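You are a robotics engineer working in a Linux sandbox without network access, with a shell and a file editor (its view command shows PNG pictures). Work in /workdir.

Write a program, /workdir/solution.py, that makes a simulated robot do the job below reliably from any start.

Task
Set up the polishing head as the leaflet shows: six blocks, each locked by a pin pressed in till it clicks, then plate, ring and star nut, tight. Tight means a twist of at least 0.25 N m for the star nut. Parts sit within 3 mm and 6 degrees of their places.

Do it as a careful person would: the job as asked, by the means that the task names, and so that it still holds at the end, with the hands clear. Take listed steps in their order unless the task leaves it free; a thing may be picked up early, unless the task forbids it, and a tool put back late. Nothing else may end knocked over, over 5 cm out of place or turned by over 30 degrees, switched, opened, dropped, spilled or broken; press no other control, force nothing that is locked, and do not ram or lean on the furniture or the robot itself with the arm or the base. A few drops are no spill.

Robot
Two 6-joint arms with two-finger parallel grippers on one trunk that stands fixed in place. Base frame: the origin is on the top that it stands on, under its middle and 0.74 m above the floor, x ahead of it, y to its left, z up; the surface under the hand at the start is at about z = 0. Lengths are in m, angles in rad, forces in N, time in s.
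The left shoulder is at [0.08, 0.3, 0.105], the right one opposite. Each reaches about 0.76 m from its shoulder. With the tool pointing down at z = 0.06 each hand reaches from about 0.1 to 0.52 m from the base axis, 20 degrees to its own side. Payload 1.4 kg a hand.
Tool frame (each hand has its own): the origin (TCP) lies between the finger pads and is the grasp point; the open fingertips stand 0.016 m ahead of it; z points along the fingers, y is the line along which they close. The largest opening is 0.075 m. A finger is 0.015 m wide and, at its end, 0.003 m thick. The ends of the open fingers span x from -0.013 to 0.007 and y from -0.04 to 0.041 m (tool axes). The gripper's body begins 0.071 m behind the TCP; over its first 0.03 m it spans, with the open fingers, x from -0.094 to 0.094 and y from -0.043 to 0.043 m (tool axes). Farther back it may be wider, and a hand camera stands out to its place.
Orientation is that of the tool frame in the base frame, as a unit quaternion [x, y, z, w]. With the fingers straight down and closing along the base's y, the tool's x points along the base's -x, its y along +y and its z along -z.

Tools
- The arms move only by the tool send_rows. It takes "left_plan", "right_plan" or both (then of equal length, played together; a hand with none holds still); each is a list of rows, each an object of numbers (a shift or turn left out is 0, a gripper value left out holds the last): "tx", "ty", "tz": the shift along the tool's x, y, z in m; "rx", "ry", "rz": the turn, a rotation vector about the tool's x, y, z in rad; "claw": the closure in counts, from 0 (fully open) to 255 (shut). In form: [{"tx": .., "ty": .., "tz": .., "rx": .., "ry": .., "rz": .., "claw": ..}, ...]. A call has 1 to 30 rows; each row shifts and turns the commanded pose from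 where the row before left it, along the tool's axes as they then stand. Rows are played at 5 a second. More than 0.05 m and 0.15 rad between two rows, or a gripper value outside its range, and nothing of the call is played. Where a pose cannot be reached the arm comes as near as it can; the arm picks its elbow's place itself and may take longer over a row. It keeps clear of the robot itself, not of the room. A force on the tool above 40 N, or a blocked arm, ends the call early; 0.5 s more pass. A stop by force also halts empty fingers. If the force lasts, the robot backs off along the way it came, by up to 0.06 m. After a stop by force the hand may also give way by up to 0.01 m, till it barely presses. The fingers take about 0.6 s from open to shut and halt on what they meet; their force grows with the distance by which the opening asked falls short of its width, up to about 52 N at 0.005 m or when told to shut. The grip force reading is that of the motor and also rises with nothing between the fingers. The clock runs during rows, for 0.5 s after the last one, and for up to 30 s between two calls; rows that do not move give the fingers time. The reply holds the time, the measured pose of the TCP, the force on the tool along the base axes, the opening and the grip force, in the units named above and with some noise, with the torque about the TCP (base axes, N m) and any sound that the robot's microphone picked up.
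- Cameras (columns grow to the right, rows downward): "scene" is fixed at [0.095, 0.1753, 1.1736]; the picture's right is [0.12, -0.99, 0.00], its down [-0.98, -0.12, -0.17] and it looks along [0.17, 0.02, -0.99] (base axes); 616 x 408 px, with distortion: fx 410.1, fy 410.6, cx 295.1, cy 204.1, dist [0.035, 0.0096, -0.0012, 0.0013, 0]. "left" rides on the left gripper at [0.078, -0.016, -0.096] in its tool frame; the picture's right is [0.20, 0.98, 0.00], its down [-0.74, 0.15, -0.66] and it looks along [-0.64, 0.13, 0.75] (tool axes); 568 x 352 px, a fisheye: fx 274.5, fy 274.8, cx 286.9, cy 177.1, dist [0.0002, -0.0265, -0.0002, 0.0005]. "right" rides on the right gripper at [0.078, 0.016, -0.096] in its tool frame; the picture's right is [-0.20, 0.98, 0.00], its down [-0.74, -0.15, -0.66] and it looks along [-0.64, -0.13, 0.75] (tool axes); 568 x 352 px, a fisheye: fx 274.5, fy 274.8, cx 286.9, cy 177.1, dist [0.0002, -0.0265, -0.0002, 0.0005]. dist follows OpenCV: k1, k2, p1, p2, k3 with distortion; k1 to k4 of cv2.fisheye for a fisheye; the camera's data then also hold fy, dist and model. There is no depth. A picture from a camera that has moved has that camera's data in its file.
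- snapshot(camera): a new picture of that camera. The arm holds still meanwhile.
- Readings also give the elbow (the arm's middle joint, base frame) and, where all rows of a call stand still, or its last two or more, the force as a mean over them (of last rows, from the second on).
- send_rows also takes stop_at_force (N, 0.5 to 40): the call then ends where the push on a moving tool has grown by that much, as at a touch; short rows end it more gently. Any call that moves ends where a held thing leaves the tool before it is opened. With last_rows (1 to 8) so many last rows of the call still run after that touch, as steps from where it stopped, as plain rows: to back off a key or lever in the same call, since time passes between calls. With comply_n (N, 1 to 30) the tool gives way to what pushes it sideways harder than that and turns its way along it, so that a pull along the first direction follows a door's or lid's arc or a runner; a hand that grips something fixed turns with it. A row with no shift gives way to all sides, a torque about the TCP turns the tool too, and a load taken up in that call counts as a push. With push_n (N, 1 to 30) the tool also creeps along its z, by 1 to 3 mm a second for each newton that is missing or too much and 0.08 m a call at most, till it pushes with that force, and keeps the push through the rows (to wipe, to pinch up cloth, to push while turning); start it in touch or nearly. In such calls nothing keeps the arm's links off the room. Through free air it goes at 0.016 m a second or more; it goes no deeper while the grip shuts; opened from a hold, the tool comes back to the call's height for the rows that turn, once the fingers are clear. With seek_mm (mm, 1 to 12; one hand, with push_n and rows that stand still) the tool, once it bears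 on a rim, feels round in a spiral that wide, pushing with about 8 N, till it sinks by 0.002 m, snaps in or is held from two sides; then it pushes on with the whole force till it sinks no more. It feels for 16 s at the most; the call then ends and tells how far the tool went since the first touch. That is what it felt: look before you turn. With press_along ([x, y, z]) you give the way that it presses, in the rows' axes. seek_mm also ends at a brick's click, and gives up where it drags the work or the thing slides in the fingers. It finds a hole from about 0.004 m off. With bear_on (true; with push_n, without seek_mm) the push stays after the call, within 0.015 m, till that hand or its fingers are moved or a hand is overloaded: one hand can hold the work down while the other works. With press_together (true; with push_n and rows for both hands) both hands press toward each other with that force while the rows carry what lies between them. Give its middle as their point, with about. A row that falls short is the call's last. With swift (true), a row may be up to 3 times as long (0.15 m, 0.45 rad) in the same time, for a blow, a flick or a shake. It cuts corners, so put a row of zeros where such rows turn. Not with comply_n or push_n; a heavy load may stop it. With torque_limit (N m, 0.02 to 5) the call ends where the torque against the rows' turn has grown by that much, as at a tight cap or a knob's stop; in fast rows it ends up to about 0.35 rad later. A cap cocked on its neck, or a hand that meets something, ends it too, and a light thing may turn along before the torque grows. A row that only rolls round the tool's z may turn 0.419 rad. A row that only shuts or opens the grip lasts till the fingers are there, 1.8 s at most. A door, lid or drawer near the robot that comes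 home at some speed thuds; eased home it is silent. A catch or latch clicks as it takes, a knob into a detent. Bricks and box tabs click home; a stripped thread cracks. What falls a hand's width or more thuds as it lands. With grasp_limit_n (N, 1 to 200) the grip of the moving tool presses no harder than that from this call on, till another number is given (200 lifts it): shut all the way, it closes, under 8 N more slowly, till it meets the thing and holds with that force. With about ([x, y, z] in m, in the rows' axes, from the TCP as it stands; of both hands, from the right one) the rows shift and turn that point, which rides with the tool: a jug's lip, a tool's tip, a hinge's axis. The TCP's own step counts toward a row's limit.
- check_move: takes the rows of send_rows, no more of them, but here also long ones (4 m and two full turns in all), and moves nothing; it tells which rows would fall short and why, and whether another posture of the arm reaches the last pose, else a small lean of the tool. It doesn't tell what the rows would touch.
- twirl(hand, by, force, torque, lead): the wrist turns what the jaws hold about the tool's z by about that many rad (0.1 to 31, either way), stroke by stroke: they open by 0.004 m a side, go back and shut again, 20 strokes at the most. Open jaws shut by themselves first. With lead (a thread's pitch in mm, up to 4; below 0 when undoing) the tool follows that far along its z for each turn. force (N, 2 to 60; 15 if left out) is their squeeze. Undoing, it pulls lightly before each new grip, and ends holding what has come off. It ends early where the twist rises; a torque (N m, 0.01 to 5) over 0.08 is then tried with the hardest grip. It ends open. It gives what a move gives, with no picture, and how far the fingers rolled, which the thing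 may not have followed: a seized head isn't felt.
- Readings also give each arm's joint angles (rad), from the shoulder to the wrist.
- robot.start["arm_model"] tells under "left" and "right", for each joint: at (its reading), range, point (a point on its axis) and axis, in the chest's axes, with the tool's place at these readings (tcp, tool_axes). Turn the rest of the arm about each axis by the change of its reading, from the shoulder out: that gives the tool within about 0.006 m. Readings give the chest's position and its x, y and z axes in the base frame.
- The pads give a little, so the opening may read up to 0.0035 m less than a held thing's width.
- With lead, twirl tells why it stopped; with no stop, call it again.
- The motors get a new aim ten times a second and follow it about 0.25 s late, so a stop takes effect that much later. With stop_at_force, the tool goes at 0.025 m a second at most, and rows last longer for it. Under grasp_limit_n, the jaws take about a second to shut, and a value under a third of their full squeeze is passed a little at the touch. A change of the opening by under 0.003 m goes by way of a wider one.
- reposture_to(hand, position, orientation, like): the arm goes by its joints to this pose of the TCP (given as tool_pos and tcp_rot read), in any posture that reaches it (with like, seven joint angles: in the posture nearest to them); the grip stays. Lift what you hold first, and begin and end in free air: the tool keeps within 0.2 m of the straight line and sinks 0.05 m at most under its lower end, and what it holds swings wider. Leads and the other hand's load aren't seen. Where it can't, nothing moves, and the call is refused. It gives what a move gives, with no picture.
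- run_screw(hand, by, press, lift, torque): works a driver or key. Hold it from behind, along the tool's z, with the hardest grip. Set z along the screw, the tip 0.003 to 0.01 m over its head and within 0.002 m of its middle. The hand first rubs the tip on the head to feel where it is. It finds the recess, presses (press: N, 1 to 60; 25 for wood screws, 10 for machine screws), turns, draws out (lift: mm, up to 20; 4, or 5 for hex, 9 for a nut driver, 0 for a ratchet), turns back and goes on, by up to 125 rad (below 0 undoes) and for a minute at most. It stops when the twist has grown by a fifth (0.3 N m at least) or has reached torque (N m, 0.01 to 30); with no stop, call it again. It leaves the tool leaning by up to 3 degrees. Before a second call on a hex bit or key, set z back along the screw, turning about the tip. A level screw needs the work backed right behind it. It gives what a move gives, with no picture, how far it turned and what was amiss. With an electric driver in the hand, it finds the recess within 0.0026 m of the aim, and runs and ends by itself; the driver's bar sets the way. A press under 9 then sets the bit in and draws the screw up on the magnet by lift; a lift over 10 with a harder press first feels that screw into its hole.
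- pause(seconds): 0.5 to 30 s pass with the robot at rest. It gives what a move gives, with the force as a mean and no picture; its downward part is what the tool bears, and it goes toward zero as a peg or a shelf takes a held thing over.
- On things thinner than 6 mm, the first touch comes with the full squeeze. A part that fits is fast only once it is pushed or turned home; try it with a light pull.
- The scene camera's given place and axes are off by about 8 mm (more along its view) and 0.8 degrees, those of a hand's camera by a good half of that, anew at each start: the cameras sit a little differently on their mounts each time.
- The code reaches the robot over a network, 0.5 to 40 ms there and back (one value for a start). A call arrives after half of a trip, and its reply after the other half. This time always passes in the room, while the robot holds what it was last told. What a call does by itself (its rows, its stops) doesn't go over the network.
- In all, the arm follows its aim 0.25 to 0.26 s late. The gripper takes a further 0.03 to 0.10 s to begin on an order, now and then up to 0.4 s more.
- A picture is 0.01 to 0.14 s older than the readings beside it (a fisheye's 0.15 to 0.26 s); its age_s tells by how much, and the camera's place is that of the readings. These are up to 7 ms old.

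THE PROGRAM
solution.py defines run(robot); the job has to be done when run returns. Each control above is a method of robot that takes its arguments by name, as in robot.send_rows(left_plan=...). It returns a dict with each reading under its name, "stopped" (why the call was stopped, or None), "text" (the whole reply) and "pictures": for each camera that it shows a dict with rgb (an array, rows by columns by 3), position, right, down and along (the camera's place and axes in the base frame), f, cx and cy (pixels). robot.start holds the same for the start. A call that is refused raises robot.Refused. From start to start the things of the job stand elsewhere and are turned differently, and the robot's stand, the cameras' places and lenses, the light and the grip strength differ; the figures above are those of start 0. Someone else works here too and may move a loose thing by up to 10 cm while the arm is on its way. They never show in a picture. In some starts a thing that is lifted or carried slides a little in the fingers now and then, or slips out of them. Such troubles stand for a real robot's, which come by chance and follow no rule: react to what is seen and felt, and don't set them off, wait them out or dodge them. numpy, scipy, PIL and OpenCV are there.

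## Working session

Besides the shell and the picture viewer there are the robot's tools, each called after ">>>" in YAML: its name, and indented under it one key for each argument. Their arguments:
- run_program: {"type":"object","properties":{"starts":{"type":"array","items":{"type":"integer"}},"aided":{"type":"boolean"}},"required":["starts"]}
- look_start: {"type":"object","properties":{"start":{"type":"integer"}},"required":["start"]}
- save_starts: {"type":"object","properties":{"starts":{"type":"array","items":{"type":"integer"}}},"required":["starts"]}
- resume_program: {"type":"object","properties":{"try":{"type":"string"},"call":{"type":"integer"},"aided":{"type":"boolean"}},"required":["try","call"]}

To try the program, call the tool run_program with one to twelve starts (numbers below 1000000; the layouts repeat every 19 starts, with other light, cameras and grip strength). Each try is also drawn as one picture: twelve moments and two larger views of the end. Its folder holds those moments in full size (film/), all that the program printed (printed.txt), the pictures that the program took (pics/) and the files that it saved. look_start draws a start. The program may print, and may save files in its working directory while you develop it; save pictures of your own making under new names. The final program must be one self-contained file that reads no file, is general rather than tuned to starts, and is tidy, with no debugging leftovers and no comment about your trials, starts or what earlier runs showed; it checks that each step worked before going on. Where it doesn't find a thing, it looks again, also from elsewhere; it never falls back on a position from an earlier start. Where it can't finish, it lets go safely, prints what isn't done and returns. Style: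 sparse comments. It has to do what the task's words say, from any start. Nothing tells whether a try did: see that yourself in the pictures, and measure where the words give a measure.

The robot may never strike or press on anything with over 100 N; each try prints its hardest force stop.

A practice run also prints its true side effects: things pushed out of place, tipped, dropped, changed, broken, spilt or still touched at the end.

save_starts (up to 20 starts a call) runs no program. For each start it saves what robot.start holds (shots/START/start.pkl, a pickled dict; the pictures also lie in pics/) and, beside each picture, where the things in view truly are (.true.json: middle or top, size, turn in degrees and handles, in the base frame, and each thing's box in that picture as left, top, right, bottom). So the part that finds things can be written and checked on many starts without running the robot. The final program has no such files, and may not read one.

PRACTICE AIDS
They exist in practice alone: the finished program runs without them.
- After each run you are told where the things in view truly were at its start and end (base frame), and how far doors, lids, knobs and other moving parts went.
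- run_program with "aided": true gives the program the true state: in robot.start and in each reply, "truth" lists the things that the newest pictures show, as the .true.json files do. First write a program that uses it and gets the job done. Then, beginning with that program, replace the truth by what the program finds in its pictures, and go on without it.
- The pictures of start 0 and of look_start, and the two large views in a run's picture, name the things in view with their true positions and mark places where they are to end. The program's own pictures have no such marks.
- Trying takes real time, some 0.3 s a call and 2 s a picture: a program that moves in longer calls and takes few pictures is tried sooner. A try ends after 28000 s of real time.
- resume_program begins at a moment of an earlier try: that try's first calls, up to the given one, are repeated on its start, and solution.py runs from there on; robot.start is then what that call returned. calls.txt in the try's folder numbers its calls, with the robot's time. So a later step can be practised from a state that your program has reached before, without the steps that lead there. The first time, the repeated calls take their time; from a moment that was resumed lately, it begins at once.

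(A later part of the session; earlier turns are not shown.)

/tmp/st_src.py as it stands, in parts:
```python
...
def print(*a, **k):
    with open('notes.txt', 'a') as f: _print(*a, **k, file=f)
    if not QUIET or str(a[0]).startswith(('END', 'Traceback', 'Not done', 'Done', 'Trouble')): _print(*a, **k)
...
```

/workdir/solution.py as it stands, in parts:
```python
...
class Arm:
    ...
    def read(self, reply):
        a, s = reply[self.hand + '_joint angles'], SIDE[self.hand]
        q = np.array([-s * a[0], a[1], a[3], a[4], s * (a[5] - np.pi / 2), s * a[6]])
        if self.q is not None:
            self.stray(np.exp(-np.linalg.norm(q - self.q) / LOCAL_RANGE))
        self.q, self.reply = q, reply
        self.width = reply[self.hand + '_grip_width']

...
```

>>> run_program:
  starts: [20,25,32,33,34,35,37,38,41,42,43,46]

```text
start 20: the program ran to its end; ended at 1326 s after 810 calls; force stops 0; side effects: none; picture: runs/039_start20/film.png
truly, at the start (base frame, m): polishing head middle [0.359, 0.152, 0.04], turned 97.0 degrees; abrasive block middle [0.167, 0.385, 0.029], turned -143.0 degrees; abrasive block middle [0.305, 0.418, 0.029], turned -103.0 degrees; abrasive block middle [0.095, 0.509, 0.029], turned -84.0 degrees; abrasive block middle [0.434, 0.362, 0.029], turned 2.0 degrees; abrasive block middle [0.437, 0.445, 0.029], turned 5.0 degrees; abrasive block middle [0.475, 0.589, 0.029], turned -172.0 degrees; clamp plate middle [0.483, -0.115, 0.008], turned -18.0 degrees; water ring middle [0.596, -0.106, 0.006], turned 69.0 degrees; lock pin middle [0.272, -0.058, 0.021], turned -83.0 degrees; lock pin middle [0.279, -0.112, 0.021], turned -83.0 degrees; lock pin middle [0.155, -0.12, 0.017], turned 143.0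 degrees; lock pin middle [0.326, -0.052, 0.021], turned -83.0 degrees; lock pin middle [0.332, -0.106, 0.021], turned -83.0 degrees; lock pin middle [0.387, -0.253, 0.017], turned 106.0 degrees; star nut middle [0.435, -0.325, 0.008], turned 131.0 degrees
truly, at the end (base frame, m): polishing head middle [0.359, 0.152, 0.04], turned 97.0 degrees; abrasive block middle [0.424, 0.201, 0.061], turned 36.0 degrees; abrasive block middle [0.294, 0.104, 0.061], turned -143.0 degrees; abrasive block middle [0.35, 0.233, 0.061], turned 96.0 degrees; abrasive block middle [0.368, 0.071, 0.061], turned -83.0 degrees; abrasive block middle [0.433, 0.12, 0.061], turned -23.0 degrees; abrasive block middle [0.285, 0.185, 0.061], turned 157.0 degrees; clamp plate middle [0.359, 0.153, 0.05], turned 31.0 degrees; water ring middle [0.359, 0.152, 0.063], turned 105.0 degrees; lock pin middle [0.255, 0.075, 0.05], turned -165.0 degrees; lock pin middle [0.24, 0.204, 0.05], turned -70.0 degrees; lock pin middle [0.463, 0.23, 0.05], turned -97.0 degrees; lock pin middle [0.344, 0.281, 0.05], turned 62.0 degrees; lock pin middle [0.478, 0.101, 0.05], turned -46.0 degrees; lock pin middle [0.374, 0.024, 0.05], turned -25.0 degrees; star nut middle [0.359, 0.152, 0.077], turned 149.0 degrees
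Trouble: the block has slipped from the fingers.
A block has to be looked for again.
A nut has to be looked for again.
Trouble: the nut has been moved.
The star nut holds a twist of 0.62 N m as read.
Done: the polishing head is set up.

start 25: the program ran to its end; ended at 1264 s after 771 calls; force stops 0; side effects: none; picture: runs/039_start25/film.png
truly, at the start (base frame, m): polishing head middle [0.295, 0.094, 0.04], turned -98.0 degrees; abrasive block middle [0.27, 0.317, 0.029], turned 9.0 degrees; abrasive block middle [0.309, 0.397, 0.029], turned -16.0 degrees; abrasive block middle [0.33, 0.525, 0.029], turned -9.0 degrees; abrasive block middle [0.394, 0.322, 0.029], turned 0.0 degrees; abrasive block middle [0.488, 0.339, 0.029], turned 173.0 degrees; abrasive block middle [0.505, 0.425, 0.029], turned -89.0 degrees; clamp plate middle [0.481, -0.167, 0.008], turned 87.0 degrees; water ring middle [0.351, -0.299, 0.006], turned 63.0 degrees; lock pin middle [0.263, -0.111, 0.021], turned -90.0 degrees; lock pin middle [0.263, -0.165, 0.021], turned -90.0 degrees; lock pin middle [0.166, -0.287, 0.017], turned 148.0 degrees; lock pin middle [0.497, -0.011, 0.017], turned -57.0 degrees; lock pin middle [0.317, -0.165, 0.021], turned -90.0 degrees; lock pin middle [0.383, -0.234, 0.017], turned -149.0 degrees; star nut middle [0.549, -0.3, 0.008], turned -13.0 degrees
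truly, at the end (base frame, m): polishing head middle [0.295, 0.094, 0.04], turned -98.0 degrees; abrasive block middle [0.307, 0.175, 0.061], turned 81.0 degrees; abrasive block middle [0.359, 0.044, 0.061], turned -38.0 degrees; abrasive block middle [0.283, 0.014, 0.061], turned -98.0 degrees; abrasive block middle [0.371, 0.124, 0.061], turned 22.0 degrees; abrasive block middle [0.232, 0.145, 0.061], turned 141.0 degrees; abrasive block middle [0.22, 0.065, 0.061], turned -159.0 degrees; clamp plate middle [0.295, 0.094, 0.05], turned 120.0 degrees; water ring middle [0.295, 0.094, 0.063], turned 120.0 degrees; lock pin middle [0.314, 0.223, 0.05], turned 39.0 degrees; lock pin middle [0.194, 0.175, 0.05], turned 16.0 degrees; lock pin middle [0.276, -0.034, 0.05], turned -13.0 degrees; lock pin middle [0.175, 0.047, 0.05], turned 64.0 degrees; star nut middle [0.295, 0.094, 0.077], turned -8.0 degrees; pin holder middle [0.291, -0.166, 0.007], turned -90.0 degrees
Trouble: the left arm was stopped.
The star nut holds a twist of 0.61 N m as read.
Done: the polishing head is set up.

start 32: the program ran to its end; ended at 1405 s after 834 calls; force stops 0; side effects: none; picture: runs/039_start32/film.png
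truly, at the start (base frame, m): polishing head middle [0.303, 0.253, 0.04], turned -95.0 degrees; abrasive block middle [0.131, 0.456, 0.029], turned 0.0 degrees; abrasive block middle [0.253, 0.573, 0.029], turned -41.0 degrees; abrasive block middle [0.152, 0.568, 0.029], turned -72.0 degrees; abrasive block middle [0.363, 0.457, 0.029], turned -6.0 degrees; abrasive block middle [0.426, 0.575, 0.029], turned -15.0 degrees; abrasive block middle [0.496, 0.669, 0.029], turned 88.0 degrees; clamp plate middle [0.475, 0.006, 0.008], turned -107.0 degrees; water ring middle [0.416, -0.1, 0.006], turned 166.0 degrees; lock pin middle [0.291, 0.052, 0.021], turned -93.0 degrees; lock pin middle [0.284, -0.056, 0.021], turned -93.0 degrees; lock pin middle [0.345, 0.048, 0.021], turned -93.0 degrees; lock pin middle [0.341, -0.005, 0.021], turned -93.0 degrees; lock pin middle [0.338, -0.059, 0.021], turned -93.0 degrees; star nut middle [0.262, -0.14, 0.008], turned -160.0 degrees; leaflet middle [0.666, 0.333, 0.133], turned -99.0 degrees
truly, at the end (base frame, m): polishing head middle [0.303, 0.253, 0.04], turned -95.0 degrees; abrasive block middle [0.23, 0.219, 0.061], turned -156.0 degrees; abrasive block middle [0.296, 0.172, 0.061], turned -96.0 degrees; abrasive block middle [0.237, 0.3, 0.061], turned 145.0 degrees; abrasive block middle [0.37, 0.206, 0.061], turned -35.0 degrees; abrasive block middle [0.377, 0.287, 0.061], turned 25.0 degrees; abrasive block middle [0.311, 0.334, 0.061], turned 85.0 degrees; clamp plate middle [0.303, 0.253, 0.05], turned -93.0 degrees; water ring middle [0.304, 0.252, 0.063], turned 56.0 degrees; lock pin middle [0.197, 0.327, 0.05], turned 77.0 degrees; lock pin middle [0.186, 0.198, 0.05], turned 140.0 degrees; lock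 pin middle [0.409, 0.178, 0.05], turned -67.0 degrees; lock pin middle [0.315, 0.382, 0.05], turned 29.0 degrees; lock pin middle [0.292, 0.124, 0.05], turned -139.0 degrees; lock pin middle [0.421, 0.307, 0.05], turned -21.0 degrees; star nut middle [0.303, 0.253, 0.077], turned 173.0 degrees
A nut has to be looked for again.
A ring has to be looked for again.
Trouble: the plate cannot be seen well enough.
A ring has to be looked for again.
The star nut holds a twist of 0.65 N m as read.
Done: the polishing head is set up.

start 33: the program ran to its end; ended at 1505 s after 914 calls; force stops 0; side effects: none; picture: runs/039_start33/film.png
truly, at the start (base frame, m): polishing head middle [0.291, 0.147, 0.04], turned -91.0 degrees; abrasive block middle [0.207, 0.335, 0.029], turned 4.0 degrees; abrasive block middle [0.321, 0.416, 0.029], turned -69.0 degrees; abrasive block middle [0.154, 0.591, 0.029], turned 137.0 degrees; abrasive block middle [0.426, 0.37, 0.029], turned -59.0 degrees; abrasive block middle [0.443, 0.488, 0.029], turned 179.0 degrees; abrasive block middle [0.348, 0.616, 0.029], turned -136.0 degrees; clamp plate middle [0.437, -0.135, 0.008], turned -66.0 degrees; water ring middle [0.527, -0.247, 0.006], turned 157.0 degrees; lock pin middle [0.102, -0.031, 0.017], turned 29.0 degrees; lock pin middle [0.111, -0.1, 0.017], turned -28.0 degrees; lock pin middle [0.179, -0.097, 0.017], turned -176.0 degrees; lock pin middle [0.323, -0.048, 0.021], turned -88.0 degrees; lock pin middle [0.325, -0.102, 0.021], turned -88.0 degrees; lock pin middle [0.345, -0.275, 0.017], turned -166.0 degrees; star nut middle [0.407, -0.362, 0.008], turned -4.0 degrees
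truly, at the end (base frame, m): polishing head middle [0.291, 0.147, 0.04], turned -91.0 degrees; abrasive block middle [0.29, 0.065, 0.061], turned -90.0 degrees; abrasive block middle [0.22, 0.107, 0.061], turned -151.0 degrees; abrasive block middle [0.362, 0.187, 0.061], turned 29.0 degrees; abrasive block middle [0.361, 0.105, 0.061], turned -31.0 degrees; abrasive block middle [0.221, 0.188, 0.061], turned 149.0 degrees; abrasive block middle [0.293, 0.228, 0.061], turned 89.0 degrees; clamp plate middle [0.291, 0.146, 0.05], turned -31.0 degrees; water ring middle [0.291, 0.146, 0.063], turned -146.0 degrees; lock pin middle [0.18, 0.213, 0.05], turned -38.0 degrees; lock pin middle [0.404, 0.21, 0.05], turned 85.0 degrees; lock pin middle [0.293, 0.276, 0.05], turned -14.0 degrees; lock pin middle [0.178, 0.083, 0.05], turned 170.0 degrees; lock pin middle [0.29, 0.017, 0.05], turned 114.0 degrees; star nut middle [0.291, 0.147, 0.077], turned -2.0 degrees
A holder has to be looked for again.
A holder has to be looked for again.
Trouble: the pin cannot be seen well in the hand.
A ring has to be looked for again.
A holder has to be looked for again.
Trouble: the ring has slipped from the fingers.
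A ring has to be looked for again.
The star nut holds a twist of 0.61 N m as read.
Done: the polishing head is set up.

start 34: the program ran to its end; ended at 1299 s after 786 calls; force stops 0; side effects: none; picture: runs/039_start34/film.png
truly, at the start (base frame, m): polishing head middle [0.346, 0.157, 0.04], turned -91.0 degrees; abrasive block middle [0.361, 0.374, 0.029], turned 7.0 degrees; abrasive block middle [0.231, 0.367, 0.029], turned -161.0 degrees; abrasive block middle [0.27, 0.472, 0.029], turned -39.0 degrees; abrasive block middle [0.496, 0.358, 0.029], turned 174.0 degrees; abrasive block middle [0.498, 0.473, 0.029], turned 74.0 degrees; abrasive block middle [0.4, 0.547, 0.029], turned -10.0 degrees; clamp plate middle [0.414, -0.069, 0.008], turned -101.0 degrees; water ring middle [0.516, -0.162, 0.006], turned 13.0 degrees; lock pin middle [0.167, -0.055, 0.021], turned -111.0 degrees; lock pin middle [0.148, -0.106, 0.021], turned -111.0 degrees; lock pin middle [0.129, -0.156, 0.021], turned -111.0 degrees; lock pin middle [0.218, -0.074, 0.021], turned -111.0 degrees; lock pin middle [0.199, -0.125, 0.021], turned -111.0 degrees; lock pin middle [0.18, -0.175, 0.021], turned -111.0 degrees; star nut middle [0.364, -0.212, 0.008], turned 61.0 degrees
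truly, at the end (base frame, m): polishing head middle [0.346, 0.157, 0.04], turned -91.0 degrees; abrasive block middle [0.416, 0.115, 0.061], turned -31.0 degrees; abrasive block middle [0.348, 0.238, 0.061], turned 89.0 degrees; abrasive block middle [0.275, 0.118, 0.061], turned -151.0 degrees; abrasive block middle [0.277, 0.198, 0.061], turned 149.0 degrees; abrasive block middle [0.418, 0.196, 0.061], turned 29.0 degrees; abrasive block middle [0.344, 0.075, 0.061], turned -91.0 degrees; clamp plate middle [0.346, 0.157, 0.05], turned -96.0 degrees; water ring middle [0.346, 0.157, 0.063], turned 55.0 degrees; lock pin middle [0.233, 0.094, 0.05], turned 173.0 degrees; lock pin middle [0.46, 0.219, 0.05], turned 4.0 degrees; lock pin middle [0.235, 0.223, 0.05], turned -20.0 degrees; lock pin middle [0.349, 0.286, 0.05], turned 53.0 degrees; lock pin middle [0.457, 0.09, 0.05], turned -68.0 degrees; lock pin middle [0.344, 0.027, 0.05], turned 149.0 degrees; star nut middle [0.346, 0.157, 0.077], turned 34.0 degrees
Trouble: the left arm was stopped.
Trouble: the left arm was stopped.
The star nut holds a twist of 0.67 N m as read.
Done: the polishing head is set up.

start 35: the program ran to its end; ended at 1316 s after 816 calls; force stops 0; side effects: none; picture: runs/039_start35/film.png
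truly, at the start (base frame, m): polishing head middle [0.304, -0.053, 0.04], turned -179.0 degrees; abrasive block middle [0.225, 0.153, 0.029], turned 33.0 degrees; abrasive block middle [0.183, 0.273, 0.029], turned 122.0 degrees; abrasive block middle [0.272, 0.266, 0.029], turned -93.0 degrees; abrasive block middle [0.449, 0.152, 0.029], turned 166.0 degrees; abrasive block middle [0.464, 0.282, 0.029], turned -12.0 degrees; abrasive block middle [0.337, 0.356, 0.029], turned 15.0 degrees; clamp plate middle [0.484, -0.313, 0.008], turned -142.0 degrees; water ring middle [0.44, -0.477, 0.006], turned 37.0 degrees; lock pin middle [0.058, -0.141, 0.017], turned -138.0 degrees; lock pin middle [0.286, -0.335, 0.021], turned -80.0 degrees; lock pin middle [0.161, -0.383, 0.017], turned 70.0 degrees; lock pin middle [0.33, -0.273, 0.021], turned -80.0 degrees; lock pin middle [0.339, -0.326, 0.021], turned -80.0 degrees; lock pin middle [0.287, -0.486, 0.017], turned 76.0 degrees; star nut middle [0.236, -0.553, 0.008], turned -6.0 degrees
truly, at the end (base frame, m): polishing head middle [0.304, -0.053, 0.04], turned -179.0 degrees; abrasive block middle [0.345, -0.123, 0.061], turned -59.0 degrees; abrasive block middle [0.343, 0.018, 0.061], turned 61.0 degrees; abrasive block middle [0.264, -0.124, 0.061], turned -119.0 degrees; abrasive block middle [0.263, 0.017, 0.061], turned 121.0 degrees; abrasive block middle [0.223, -0.054, 0.061], turned -179.0 degrees; abrasive block middle [0.386, -0.051, 0.061], turned 1.0 degrees; lock pin middle [0.367, 0.06, 0.05], turned -75.0 degrees; lock pin middle [0.238, 0.058, 0.05], turned 51.0 degrees; lock pin middle [0.241, -0.166, 0.05], turned 69.0 degrees; lock pin middle [0.175, -0.055, 0.05], turned 87.0 degrees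; lock pin middle [0.434, -0.051, 0.05], turned -69.0 degrees; pin holder middle [0.312, -0.331, 0.007], turned -81.0 degrees
A holder has to be looked for again.
The star nut holds a twist of 0.63 N m as read.
Done: the polishing head is set up.

start 37: the program ran to its end; ended at 1243 s after 748 calls; force stops 0; side effects: none; picture: runs/039_start37/film.png
truly, at the start (base frame, m): polishing head middle [0.34, 0.15, 0.04], turned -90.0 degrees; abrasive block middle [0.29, 0.372, 0.029], turned 3.0 degrees; abrasive block middle [0.322, 0.503, 0.029], turned -38.0 degrees; abrasive block middle [0.147, 0.5, 0.029], turned 173.0 degrees; abrasive block middle [0.409, 0.377, 0.029], turned 35.0 degrees; abrasive block middle [0.464, 0.504, 0.029], turned 114.0 degrees; abrasive block middle [0.493, 0.649, 0.029], turned -88.0 degrees; clamp plate middle [0.503, -0.07, 0.008], turned -98.0 degrees; water ring middle [0.485, -0.209, 0.006], turned 129.0 degrees; lock pin middle [0.266, -0.029, 0.021], turned -90.0 degrees; lock pin middle [0.115, -0.007, 0.017], turned 131.0 degrees; lock pin middle [0.265, -0.137, 0.021], turned -90.0 degrees; lock pin middle [0.385, -0.025, 0.017], turned 174.0 degrees; lock pin middle [0.377, -0.078, 0.017], turned -117.0 degrees; lock pin middle [0.319, -0.137, 0.021], turned -90.0 degrees; star nut middle [0.42, -0.285, 0.008], turned 160.0 degrees
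truly, at the end (base frame, m): polishing head middle [0.34, 0.15, 0.04], turned -90.0 degrees; abrasive block middle [0.41, 0.109, 0.061], turned -30.0 degrees; abrasive block middle [0.339, 0.068, 0.061], turned -90.0 degrees; abrasive block middle [0.27, 0.191, 0.061], turned 150.0 degrees; abrasive block middle [0.41, 0.191, 0.061], turned 30.0 degrees; abrasive block middle [0.34, 0.231, 0.061], turned 90.0 degrees; abrasive block middle [0.269, 0.11, 0.061], turned -150.0 degrees; clamp plate middle [0.34, 0.15, 0.05], turned -67.0 degrees; water ring middle [0.34, 0.149, 0.063], turned 172.0 degrees; lock pin middle [0.228, 0.085, 0.05], turned -179.0 degrees; lock pin middle [0.34, 0.28, 0.05], turned -67.0 degrees; lock pin middle [0.228, 0.215, 0.05], turned 61.0 degrees; lock pin middle [0.452, 0.215, 0.05], turned -38.0 degrees; lock pin middle [0.34, 0.02, 0.05], turned -36.0 degrees; star nut middle [0.34, 0.15, 0.077], turned -168.0 degrees
A holder has to be looked for again.
The star nut holds a twist of 0.61 N m as read.
Done: the polishing head is set up.

start 38: the program ran to its end; ended at 1347 s after 827 calls; force stops 0; side effects: none; picture: runs/039_start38/film.png
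truly, at the start (base frame, m): polishing head middle [0.336, 0.141, 0.04], turned -85.0 degrees; abrasive block middle [0.255, 0.341, 0.029], turned 178.0 degrees; abrasive block middle [0.133, 0.468, 0.029], turned 149.0 degrees; abrasive block middle [0.264, 0.606, 0.029], turned 96.0 degrees; abrasive block middle [0.408, 0.356, 0.029], turned 40.0 degrees; abrasive block middle [0.347, 0.472, 0.029], turned -40.0 degrees; abrasive block middle [0.462, 0.475, 0.029], turned 94.0 degrees; clamp plate middle [0.438, -0.139, 0.008], turned -13.0 degrees; water ring middle [0.468, -0.241, 0.006], turned -103.0 degrees; lock pin middle [0.179, -0.07, 0.021], turned -109.0 degrees; lock pin middle [0.161, -0.121, 0.021], turned -109.0 degrees; lock pin middle [0.292, -0.329, 0.017], turned -169.0 degrees; lock pin middle [0.23, -0.088, 0.021], turned -109.0 degrees; lock pin middle [0.212, -0.139, 0.021], turned -109.0 degrees; lock pin middle [0.315, -0.252, 0.017], turned 117.0 degrees; star nut middle [0.403, -0.335, 0.008], turned -25.0 degrees
truly, at the end (base frame, m): polishing head middle [0.336, 0.141, 0.04], turned -85.0 degrees; abrasive block middle [0.263, 0.176, 0.061], turned 155.0 degrees; abrasive block middle [0.403, 0.187, 0.061], turned 35.0 degrees; abrasive block middle [0.41, 0.106, 0.061], turned -25.0 degrees; abrasive block middle [0.343, 0.059, 0.061], turned -85.0 degrees; abrasive block middle [0.269, 0.095, 0.061], turned -145.0 degrees; abrasive block middle [0.329, 0.222, 0.061], turned 95.0 degrees; clamp plate middle [0.336, 0.14, 0.05], turned 33.0 degrees; water ring middle [0.336, 0.14, 0.063], turned -58.0 degrees; lock pin middle [0.23, 0.067, 0.05], turned 165.0 degrees; lock pin middle [0.347, 0.012, 0.05], turned 141.0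 degrees; lock pin middle [0.325, 0.27, 0.05], turned 58.0 degrees; lock pin middle [0.219, 0.196, 0.05], turned 127.0 degrees; star nut middle [0.336, 0.141, 0.077], turned 19.0 degrees
A holder has to be looked for again.
A holder has to be looked for again.
The star nut holds a twist of 0.67 N m as read.
Done: the polishing head is set up.

start 41: the program ran to its end; ended at 1255 s after 759 calls; force stops 0; side effects: none; picture: runs/039_start41/film.png
truly, at the start (base frame, m): polishing head middle [0.34, 0.15, 0.04], turned -90.0 degrees; abrasive block middle [0.164, 0.389, 0.029], turned -59.0 degrees; abrasive block middle [0.263, 0.486, 0.029], turned 68.0 degrees; abrasive block middle [0.243, 0.63, 0.029], turned -43.0 degrees; abrasive block middle [0.458, 0.351, 0.029], turned 18.0 degrees; abrasive block middle [0.341, 0.342, 0.029], turned 2.0 degrees; abrasive block middle [0.44, 0.484, 0.029], turned 117.0 degrees; clamp plate middle [0.434, -0.071, 0.008], turned 96.0 degrees; water ring middle [0.417, -0.184, 0.006], turned -22.0 degrees; lock pin middle [0.089, -0.007, 0.017], turned -39.0 degrees; lock pin middle [0.261, -0.095, 0.021], turned -87.0 degrees; lock pin middle [0.182, -0.03, 0.017], turned -107.0 degrees; lock pin middle [0.312, -0.038, 0.021], turned -87.0 degrees; lock pin middle [0.315, -0.092, 0.021], turned -87.0 degrees; lock pin middle [0.318, -0.146, 0.021], turned -87.0 degrees; star nut middle [0.394, -0.275, 0.008], turned -109.0 degrees
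truly, at the end (base frame, m): polishing head middle [0.34, 0.15, 0.04], turned -90.0 degrees; abrasive block middle [0.27, 0.191, 0.061], turned 150.0 degrees; abrasive block middle [0.41, 0.19, 0.061], turned 29.0 degrees; abrasive block middle [0.27, 0.11, 0.061], turned -150.0 degrees; abrasive block middle [0.34, 0.069, 0.061], turned -90.0 degrees; abrasive block middle [0.41, 0.109, 0.061], turned -31.0 degrees; abrasive block middle [0.34, 0.231, 0.061], turned 90.0 degrees; clamp plate middle [0.339, 0.15, 0.05], turned 91.0 degrees; water ring middle [0.339, 0.149, 0.063], turned 8.0 degrees; lock pin middle [0.34, 0.02, 0.05], turned -54.0 degrees; lock pin middle [0.228, 0.215, 0.05], turned 129.0 degrees; lock pin middle [0.34, 0.28, 0.05], turned 64.0 degrees; lock pin middle [0.228, 0.085, 0.05], turned -92.0 degrees; star nut middle [0.34, 0.15, 0.077], turned -97.0 degrees
A holder has to be looked for again.
The star nut holds a twist of 0.66 N m as read.
Done: the polishing head is set up.

start 42: the program ran to its end; ended at 865 s after 564 calls; force stops 0; side effects: none; picture: runs/039_start42/film.png
truly, at the start (base frame, m): polishing head middle [0.389, 0.146, 0.04], turned -93.0 degrees; abrasive block middle [0.275, 0.343, 0.029], turned 179.0 degrees; abrasive block middle [0.272, 0.444, 0.029], turned -30.0 degrees; abrasive block middle [0.143, 0.45, 0.029], turned 24.0 degrees; abrasive block middle [0.455, 0.368, 0.029], turned -8.0 degrees; abrasive block middle [0.518, 0.461, 0.029], turned -148.0 degrees; abrasive block middle [0.413, 0.509, 0.029], turned -56.0 degrees; clamp plate middle [0.454, -0.081, 0.008], turned -102.0 degrees; water ring middle [0.482, -0.254, 0.006], turned 37.0 degrees;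 lock pin middle [0.292, -0.094, 0.021], turned -95.0 degrees; lock pin middle [0.287, -0.148, 0.021], turned -95.0 degrees; lock pin middle [0.07, -0.073, 0.017], turned -145.0 degrees; lock pin middle [0.346, -0.099, 0.021], turned -95.0 degrees; lock pin middle [0.341, -0.152, 0.021], turned -95.0 degrees; lock pin middle [0.337, -0.206, 0.021], turned -95.0 degrees; star nut middle [0.331, -0.307, 0.008], turned -160.0 degrees
truly, at the end (base frame, m): polishing head middle [0.389, 0.146, 0.04], turned -93.0 degrees; abrasive block middle [0.393, 0.227, 0.061], turned 87.0 degrees; abrasive block middle [0.461, 0.182, 0.061], turned 27.0 degrees; abrasive block middle [0.383, 0.065, 0.061], turned -94.0 degrees; abrasive block middle [0.456, 0.101, 0.061], turned -33.0 degrees; abrasive block middle [0.32, 0.191, 0.061], turned 146.0 degrees; abrasive block middle [0.316, 0.11, 0.061], turned -153.0 degrees; clamp plate middle [0.388, 0.146, 0.05], turned -75.0 degrees; water ring middle [0.482, -0.254, 0.006], turned 37.0 degrees; lock pin middle [0.28, 0.217, 0.05], turned -68.0 degrees; lock pin middle [0.396, 0.276, 0.05], turned -59.0 degrees; lock pin middle [0.497, 0.075, 0.05], turned -81.0 degrees; lock pin middle [0.381, 0.017, 0.05], turned -32.0 degrees; lock pin middle [0.273, 0.088, 0.05], turned -80.0 degrees; star nut middle [0.331, -0.307, 0.008], turned -160.0 degrees; pin holder middle [0.315, -0.15, 0.007], turned -95.0 degrees
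A pin has to be looked for again.
A pin has to be looked for again.
Trouble: the ring cannot be set down as it is held.
Trouble: the ring cannot be set down as it is held.
Trouble: the ring cannot be set down as it is held.
Trouble: the ring cannot be set down as it is held.
Trouble: the ring cannot be set down as it is held.
Trouble: the ring cannot be set down as it is held.
Trouble: the ring cannot be set down as it is held.
Trouble: the ring cannot be set down as it is held.
Trouble: the ring cannot be set down as it is held.
Trouble: the ring cannot be set down as it is held.
Trouble: the ring cannot be set down as it is held.
Trouble: the ring cannot be set down as it is held.
Trouble: the ring cannot be set down as it is held.
Trouble: the ring cannot be set down as it is held.
Trouble: the ring cannot be set down as it is held.
Trouble: the ring cannot be set down as it is held.
Trouble: the ring cannot be set down as it is held.
Trouble: the ring cannot be set down as it is held.
Trouble: the ring cannot be set down as it is held.
Trouble: the ring cannot be set down as it is held.
Trouble: the ring cannot be set down as it is held.
Trouble: the ring cannot be set down as it is held.
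Trouble: the ring cannot be set down as it is held.
Trouble: the ring cannot be set down as it is held.
Trouble: the ring cannot be set down as it is held.
Trouble: the ring cannot be set down as it is held.
Trouble: the ring cannot be set down as it is held.
Trouble: the ring cannot be set down as it is held.
Trouble: the ring cannot be set down as it is held.
Trouble: the ring cannot be set down as it is held.
Trouble: the ring cannot be set down as it is held.
Trouble: the ring cannot be set down as it is held.
Not done: fitting the water ring, fitting the star nut, tightening the star nut.

start 43: the program ran to its end; ended at 955 s after 492 calls; force stops 0; side effects: none; picture: runs/039_start43/film.png
truly, at the start (base frame, m): polishing head middle [0.356, 0.135, 0.04], turned -86.0 degrees; abrasive block middle [0.297, 0.344, 0.029], turned -172.0 degrees; abrasive block middle [0.133, 0.443, 0.029], turned 48.0 degrees; abrasive block middle [0.274, 0.456, 0.029], turned 34.0 degrees; abrasive block middle [0.474, 0.361, 0.029], turned -110.0 degrees; abrasive block middle [0.476, 0.465, 0.029], turned 23.0 degrees; abrasive block middle [0.499, 0.606, 0.029], turned -163.0 degrees; clamp plate middle [0.422, -0.125, 0.008], turned 89.0 degrees; water ring middle [0.504, -0.248, 0.006], turned -5.0 degrees; lock pin middle [0.279, -0.057, 0.021], turned -95.0 degrees; lock pin middle [0.274, -0.11, 0.021], turned -95.0 degrees; lock pin middle [0.115, -0.167, 0.017], turned -130.0 degrees; lock pin middle [0.333, -0.062, 0.021], turned -95.0 degrees; lock pin middle [0.328, -0.116, 0.021], turned -95.0 degrees; lock pin middle [0.323, -0.169, 0.021], turned -95.0 degrees; star nut middle [0.423, -0.297, 0.008], turned 142.0 degrees
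truly, at the end (base frame, m): polishing head middle [0.356, 0.135, 0.04], turned -86.0 degrees; abrasive block middle [0.351, 0.217, 0.061], turned 94.0 degrees; abrasive block middle [0.361, 0.054, 0.061], turned -86.0 degrees; abrasive block middle [0.423, 0.181, 0.061], turned 34.0 degrees; abrasive block middle [0.288, 0.09, 0.061], turned -146.0 degrees; abrasive block middle [0.429, 0.1, 0.061], turned -26.0 degrees; abrasive block middle [0.283, 0.171, 0.061], turned 153.0 degrees; water ring middle [0.504, -0.248, 0.006], turned -5.0 degrees; lock pin middle [0.279, -0.056, 0.021], turned -95.0 degrees; lock pin middle [0.472, 0.079, 0.05], turned -60.0 degrees; lock pin middle [0.149, -0.24, 0.017], turned 179.0 degrees; lock pin middle [0.464, 0.208, 0.05], turned -13.0 degrees; lock pin middle [0.239, 0.193, 0.05], turned -72.0 degrees; star nut middle [0.423, -0.297, 0.008], turned 142.0 degrees; leaflet middle [0.653, 0.259, 0.133], turned -91.0 degrees
A pin has to be looked for again.
Trouble: the pin has been moved.
A pin has to be looked for again.
Trouble: the pin has been moved.
A pin has to be looked for again.
Trouble: the pin has been moved.
A pin has to be looked for again.
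Trouble: the pin has been moved.
A pin has to be looked for again.
Trouble: the pin has been moved.
A pin has to be looked for again.
Trouble: the pin has been moved.
A pin has to be looked for again.
Trouble: the pin has been moved.
A pin has to be looked for again.
A pin has to be looked for again.
Trouble: the pin has been moved.
A pin has to be looked for again.
Trouble: the pin has been moved.
Trouble: the pin was not gripped as planned.
A pin has to be looked for again.
Trouble: the pin has been moved.
A pin has to be looked for again.
A pin has to be looked for again.
Trouble: the pin has been moved.
A pin has to be looked for again.
Trouble: the pin has been moved.
A pin has to be looked for again.
Trouble: the pin has been moved.
A pin has to be looked for again.
Trouble: the pin has been moved.
A pin has to be looked for again.
Trouble: the pin has been moved.
Not done: fitting the lock pins, fitting the clamp plate, fitting the water ring, fitting the star nut, tightening the star nut.

start 46: the program ran to its end; ended at 1217 s after 745 calls; force stops 0; side effects: none; picture: runs/039_start46/film.png
truly, at the start (base frame, m): polishing head middle [0.34, 0.1, 0.04], turned -90.0 degrees; abrasive block middle [0.231, 0.294, 0.029], turned 167.0 degrees; abrasive block middle [0.159, 0.395, 0.029], turned 13.0 degrees; abrasive block middle [0.309, 0.52, 0.029], turned 23.0 degrees; abrasive block middle [0.401, 0.338, 0.029], turned 10.0 degrees; abrasive block middle [0.574, 0.386, 0.029], turned 133.0 degrees; abrasive block middle [0.432, 0.522, 0.029], turned 49.0 degrees; clamp plate middle [0.433, -0.144, 0.008], turned 167.0 degrees; water ring middle [0.504, -0.26, 0.006], turned -36.0 degrees; lock pin middle [0.147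, -0.044, 0.017], turned -176.0 degrees; lock pin middle [0.182, -0.171, 0.017], turned -45.0 degrees; lock pin middle [0.211, -0.317, 0.017], turned 29.0 degrees; lock pin middle [0.319, -0.097, 0.021], turned -90.0 degrees; lock pin middle [0.319, -0.151, 0.021], turned -90.0 degrees; lock pin middle [0.362, -0.313, 0.017], turned 71.0 degrees; star nut middle [0.254, -0.384, 0.008], turned 46.0 degrees
truly, at the end (base frame, m): polishing head middle [0.34, 0.1, 0.04], turned -90.0 degrees; abrasive block middle [0.34, 0.181, 0.061], turned 89.0 degrees; abrasive block middle [0.269, 0.06, 0.061], turned -150.0 degrees; abrasive block middle [0.411, 0.141, 0.061], turned 30.0 degrees; abrasive block middle [0.41, 0.059, 0.061], turned -30.0 degrees; abrasive block middle [0.27, 0.141, 0.061], turned 150.0 degrees; abrasive block middle [0.34, 0.019, 0.061], turned -89.0 degrees; clamp plate middle [0.34, 0.099, 0.05], turned -152.0 degrees; water ring middle [0.34, 0.099, 0.063], turned 17.0 degrees; lock pin middle [0.34, 0.23, 0.05], turned -13.0 degrees; lock pin middle [0.452, 0.035, 0.05], turned -27.0 degrees; lock pin middle [0.228, 0.165, 0.05], turned -121.0 degrees; lock pin middle [0.228, 0.035, 0.05], turned -84.0 degrees; lock pin middle [0.34, -0.03, 0.05], turned 6.0 degrees; star nut middle [0.34, 0.1, 0.077], turned -1.0 degrees; pin holder middle [0.292, -0.151, 0.007], turned -90.0 degrees
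A holder has to be looked for again.
The star nut holds a twist of 0.62 N m as read.
Done: the polishing head is set up.
```

```bash
cd /workdir && cp -r src src_039 && cp solution.py sol_039.py && ls runs/039_start42 | head; ls runs/039_start42/pics | wc -l; ls runs/039_start42/pics | tail -8; tail -12 runs/039_start42/calls.txt | cut -c1-200; ls runs/039_start43/pics | tail -3; python3 -c "
import json,glob
print(open(sorted(glob.glob('runs/039_start42/pics/*.json'))[-1]).read()[:900])"
```

```text
calls.txt
film
film.png
pics
printed.txt
solution.py
236
587_left.json
587_left.png
592_left.json
592_left.png
598_right.json
598_right.png
605_right.json
605_right.png
553 821.0 s send_rows
554 821.0 s check_move
555 823.0 s send_rows
556 823.0 s snapshot
557 824.5 s send_rows
558 826.4 s send_rows
559 828.0 s send_rows
560 859.5 s send_rows
561 860.2 s send_rows
562 861.4 s send_rows
563 861.4 s check_move
564 864.6 s send_rows
539_right.png
543_right.json
543_right.png
{"position": [0.3823, -0.2435, 0.1235], "right": [0.1648, 0.985, 0.0514], "down": [0.5885, -0.1401, 0.7962], "along": [0.7915, -0.1009, -0.6028], "f": 274.5, "cx": 286.9, "cy": 177.1, "fy": 274.8, "dist": [0.0002, -0.0265, -0.0002, 0.0005], "model": "fisheye", "age_s": 0.175}
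```

View /workdir/runs/039_start43/film.png

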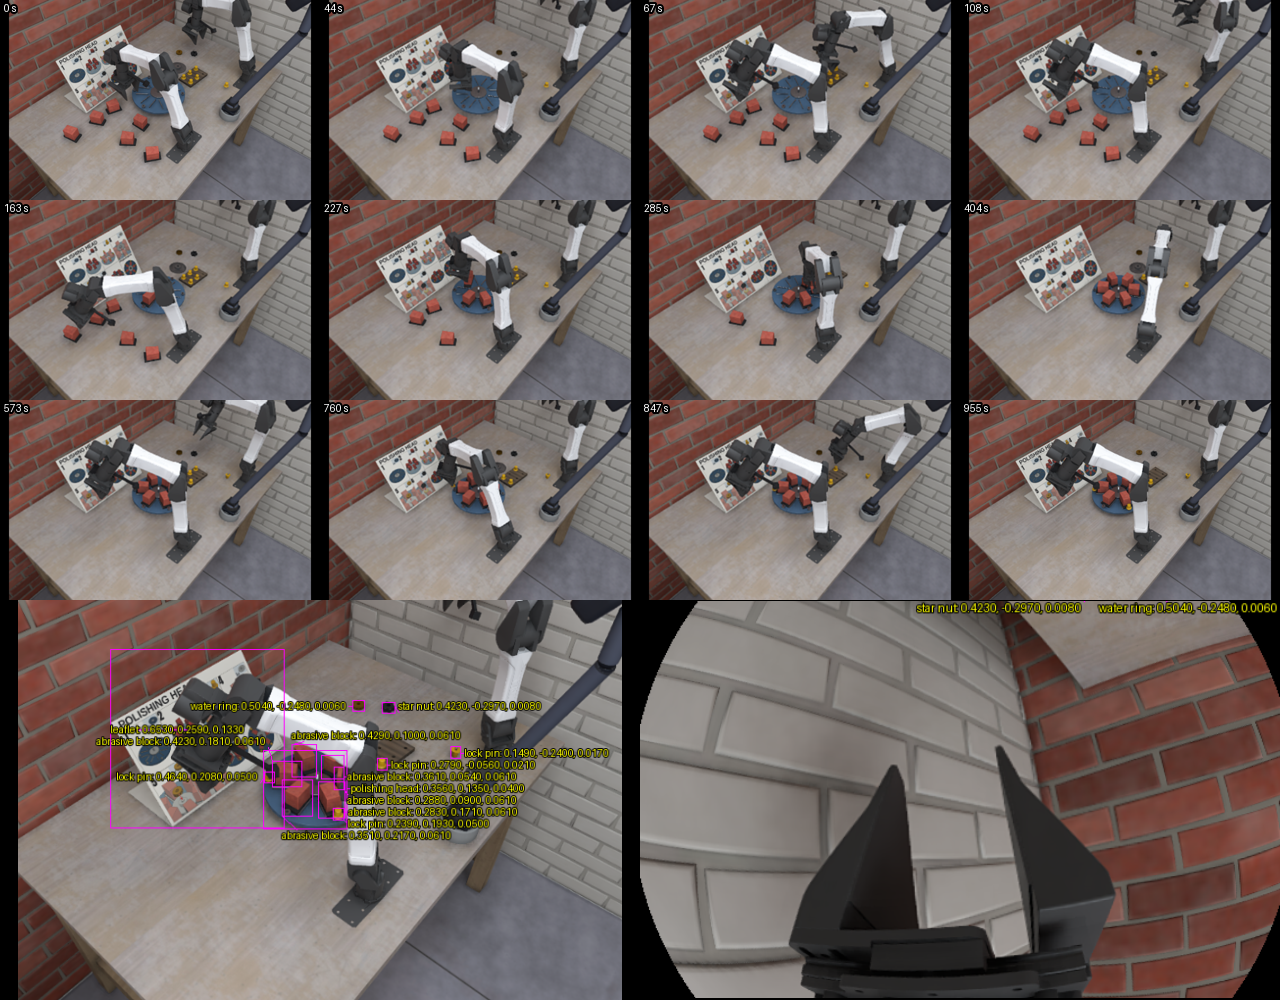

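```bash
cd /workdir && ls && wc -l src/*.py && cat src/k_run.py
```

```text
build.py
dev
pics
runs
shots
sol_039.py
solution.py
src
src_031
src_035
src_037
src_039
start0
v
  162 src/a_geometry.py
  200 src/b_vision.py
  105 src/c_shapes.py
   95 src/d_estimate.py
  230 src/e_arm.py
  181 src/f_scene.py
  296 src/g_plan.py
  125 src/h_find.py
  162 src/i_job.py
  184 src/j_fit.py
  181 src/k_run.py
 1921 total
# ---------------------------------------------------------------- the job

# Postures of the left arm that show the table: four look down, four look ahead.
VIEWPOINTS = np.array([[[-45, -2, 92, 80, 25, -90], [0, -2, 92, 80, 25, -90],
                        [0, -2, 92, 80, -25, 90], [35, -2, 92, 80, -25, 90]],
                       [[-60, -10, 100, 82, 0, 0], [-20, -10, 100, 82, 0, 0],
                        [20, -10, 100, 82, 0, 0], [50, -14, 105, 82, 0, 30]]]) * DEG
PARTS = {'block': 'blocks', 'pin': 'lock pins', 'plate': 'clamp plate', 'ring': 'water ring', 'nut': 'star nut'}
PATIENCE = 16


class Job:
    def __init__(self, robot):
        self.scene = Scene(robot)
        self.hands, self.calibrated = Hands(self.scene), set()
        self.planner, self.arms = self.hands.planner, list(self.scene.arms.values())
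        for arm in self.arms:
            arm.resume()

    def calibrate(self, arm):
        """Looks at the head in three postures, which shows how the arm and its camera truly stand."""
        self.calibrated.add(arm)
        outward = (self.scene.head.pose[:3, 3] - arm_base(arm.hand))[:2]
        x, y = arm_base(arm.hand)[:2] + min(np.linalg.norm(outward) - 0.04, 0.36) * unit(outward)
        for turn, height, tilt in ((0, 0.2, 0.2), (0.7, 0.16, 0.2), (-0.7, 0.16, 0.1)):
            self.hands.travel(arm, tool([x, y, height], np.arctan2(outward[1], outward[0]) + turn, tilt))
            self.scene.look(arm)

    def survey(self, kinds):
        """Looks from one viewpoint after another till none of these kinds is missing."""
        def remoteness(view):
            arm, q = view
            camera = fk(q, arm.hand) @ arm.camera.T
            middle = camera[:3, 3] - camera[:3, 2] * camera[2, 3] / camera[2, 2]
            return np.linalg.norm(middle - self.scene.lost[-1]) + 0.1 * (arm not in self.hands.busy)

        views = [(arm, mirrored(q, arm.hand)) for group in VIEWPOINTS for arm in self.arms for q in group]
        for arm, q in sorted(views, key=remoteness) if self.scene.lost else views:
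            if not any(self.scene.lacks(kind) for kind in kinds):
                break
            if self.scene.head and arm not in self.calibrated:
                self.calibrate(arm)
            self.hands.move(arm, q)
            review(self.scene, arm)
        self.scene.lost.clear()

    def find_all(self):
        self.survey(WANTED)
        for arm in self.arms:
            if self.scene.head and arm not in self.calibrated:
                self.calibrate(arm)
        return self.scene.head is not None

    def place_next(self, kind):
        """Moves one more thing of that kind; true once all of them are in their places."""
        if self.scene.lost or not any(thing.kind == kind and thing.place is None for thing in self.scene.things):
            self.survey([other for other in WANTED if other != 'holder'])
        move = self.planner.next_move(kind)
        if move is None:
            self.planner.barred.clear()
            for thing in self.scene.loose(kind):
                self.scene.forget(thing)
            raise Trouble(f'no {kind} is found that can be put in place')
        print('MOVE', kind, self.scene.robot.n, self.scene.robot.t, move.thing.pose[:3, 3], move.arm.hand, move.place, 'tilt', round(lean_of(move.grip.T @ frame(DOWN, [0, 0, 0])) / DEG), move.grip.width)  #DEV
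        self.hands.take(move.arm, move.thing, move.grip)
        if move.spot is not None:
            self.hands.set_down(move.arm, move.spot)
        else:
            self.insert(move.arm, move.place)
            self.hands.let_go(move.arm, self.scene.head)
            self.confirm(move.arm, move.thing, move.place)
        return sum(thing.kind == kind and thing.place is not None for thing in self.scene.things) == WANTED[kind]

    def insert(self, arm, place):
        """Tries to fit the held thing, a little to either side if need be, and then with the hand turned another way."""
        kind, arm.snapped = arm.held.kind, False
        for _ in range(3):
            try:
                if any(Fitting(self.hands, arm, place).run(aside) for aside in (0, 0, 1.5, -1.5)):
                    return
            except Blocked as trouble:
                if kind == 'pin' and arm.snapped:
                    return
                print(f'Trouble: {trouble}.')
            print('Trouble: stance barred')  #DEV
            self.planner.barred.append(self.hands.tried)
        raise Trouble(f'the {kind} does not go in')

    def confirm(self, arm, thing, place):
        """Checks from above that a thing sits in its place. For a pin its click has shown that, for the nut the pull."""
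        seat = places(thing.kind)[place]
        if thing.kind in ('pin', 'nut'):
            thing.place = place
        self.hands.go(arm)
        thing.loosen(spread(1, 1, 2, 2))
        fit = self.scene.look(arm).get(thing)
        off = inv(seat) @ thing.T
        print('   seated', thing.kind, vec(untwist(off)), fit and (fit.good, fit.seen))  #DEV
        askew = np.linalg.norm(off[:3, 3]) > (3 if thing.kind == 'block' else 5) * MM or lean_of(off) > 4 * DEG
        if thing.place is None and fit and (fit.gone or askew):
            raise Trouble(f'the {thing.kind} does not sit in its place')
        thing.place = place
        if thing.kind != 'nut':
            thing.put(seat, spread(0.5, 0.3, 0.3, 0.7), self.scene.head)

    def tighten(self):
        nut = next(thing for thing in self.scene.things if thing.kind == 'nut')
        options = [(found.cost + grip.cost, arm, grip) for arm in self.arms for grip in grips('nut')
                   if (found := self.planner.taking(arm, nut, grip))]
        if not options:
            self.planner.barred.clear()
            raise Trouble('no room to turn the nut')
        _, arm, grip = min(options, key=lambda option: option[0])
        self.hands.take(arm, nut, grip)
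        tight = Tightening(self.hands, arm, nut, grip).run()
        self.hands.let_go(arm, self.scene.head, 0.02)
        return tight

    def free_hands(self):
        """Gets rid of what a hand still holds, without dropping it."""
        for arm in self.arms:
            thing = arm.held
            if thing and thing.place is not None:
                self.hands.let_go(arm, self.scene.head)
            elif arm.dropped:
                arm.held = None
                thing.attach(None)
                self.scene.forget(thing)
            elif thing:
                holds = TURNS.get(thing.kind, ANY_TURN) @ inv(thing.T)
                hold = min(holds, key=lambda T: np.linalg.norm(untwist(inv(T) @ arm.grip.T)))
                easiest = min(grips(thing.kind), key=lambda grip: grip.cost)
                move = self.planner.relay(thing, [(arm, SimpleNamespace(T=hold, width=arm.width))], [(arm, easiest)])
                self.hands.set_down(arm, move.spot if move else arm.found_at)

    def finish(self):
        for arm in self.arms:
            self.hands.park(arm)
        return True

    def persist(self, step):
        """Repeats a step till it reports that it is through, getting over troubles on the way."""
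        troubles = 0
        for _ in range(4 * PATIENCE):
            checkpoint(self.scene.robot, self)  #DEV
            try:
                self.free_hands()
                if step():
                    return True
            except Trouble as trouble:
                print(f'Trouble: {trouble}.')
                if self.hands.tried:
                    self.planner.barred.append(self.hands.tried)
                troubles += 1
                if troubles == PATIENCE:
                    break
            self.hands.tried = None
        return False

    def run(self):
        steps = {'finding the head': self.find_all}
        for kind, name in PARTS.items():
            steps['fitting the ' + name] = functools.partial(self.place_next, kind)
        steps['tightening the star nut'] = self.tighten
        left = list(steps)
        left = left[getattr(self, 'stage', 0):]  #DEV
        while left and self.persist(steps[left[0]]):
            left.pop(0)
            self.stage = len(steps) - len(left)  #DEV
            if self.stage == LAST_STAGE: break  #DEV
        if not self.persist(self.finish):
            for arm in self.arms:
                with contextlib.suppress(Trouble):
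                    if arm.held:
                        self.hands.abandon(arm)
                    self.hands.go(arm)
        print('Not done: ' + ', '.join(left) + '.' if left else 'Done: the polishing head is set up.')


def run(robot):
    Job(robot).run()
```

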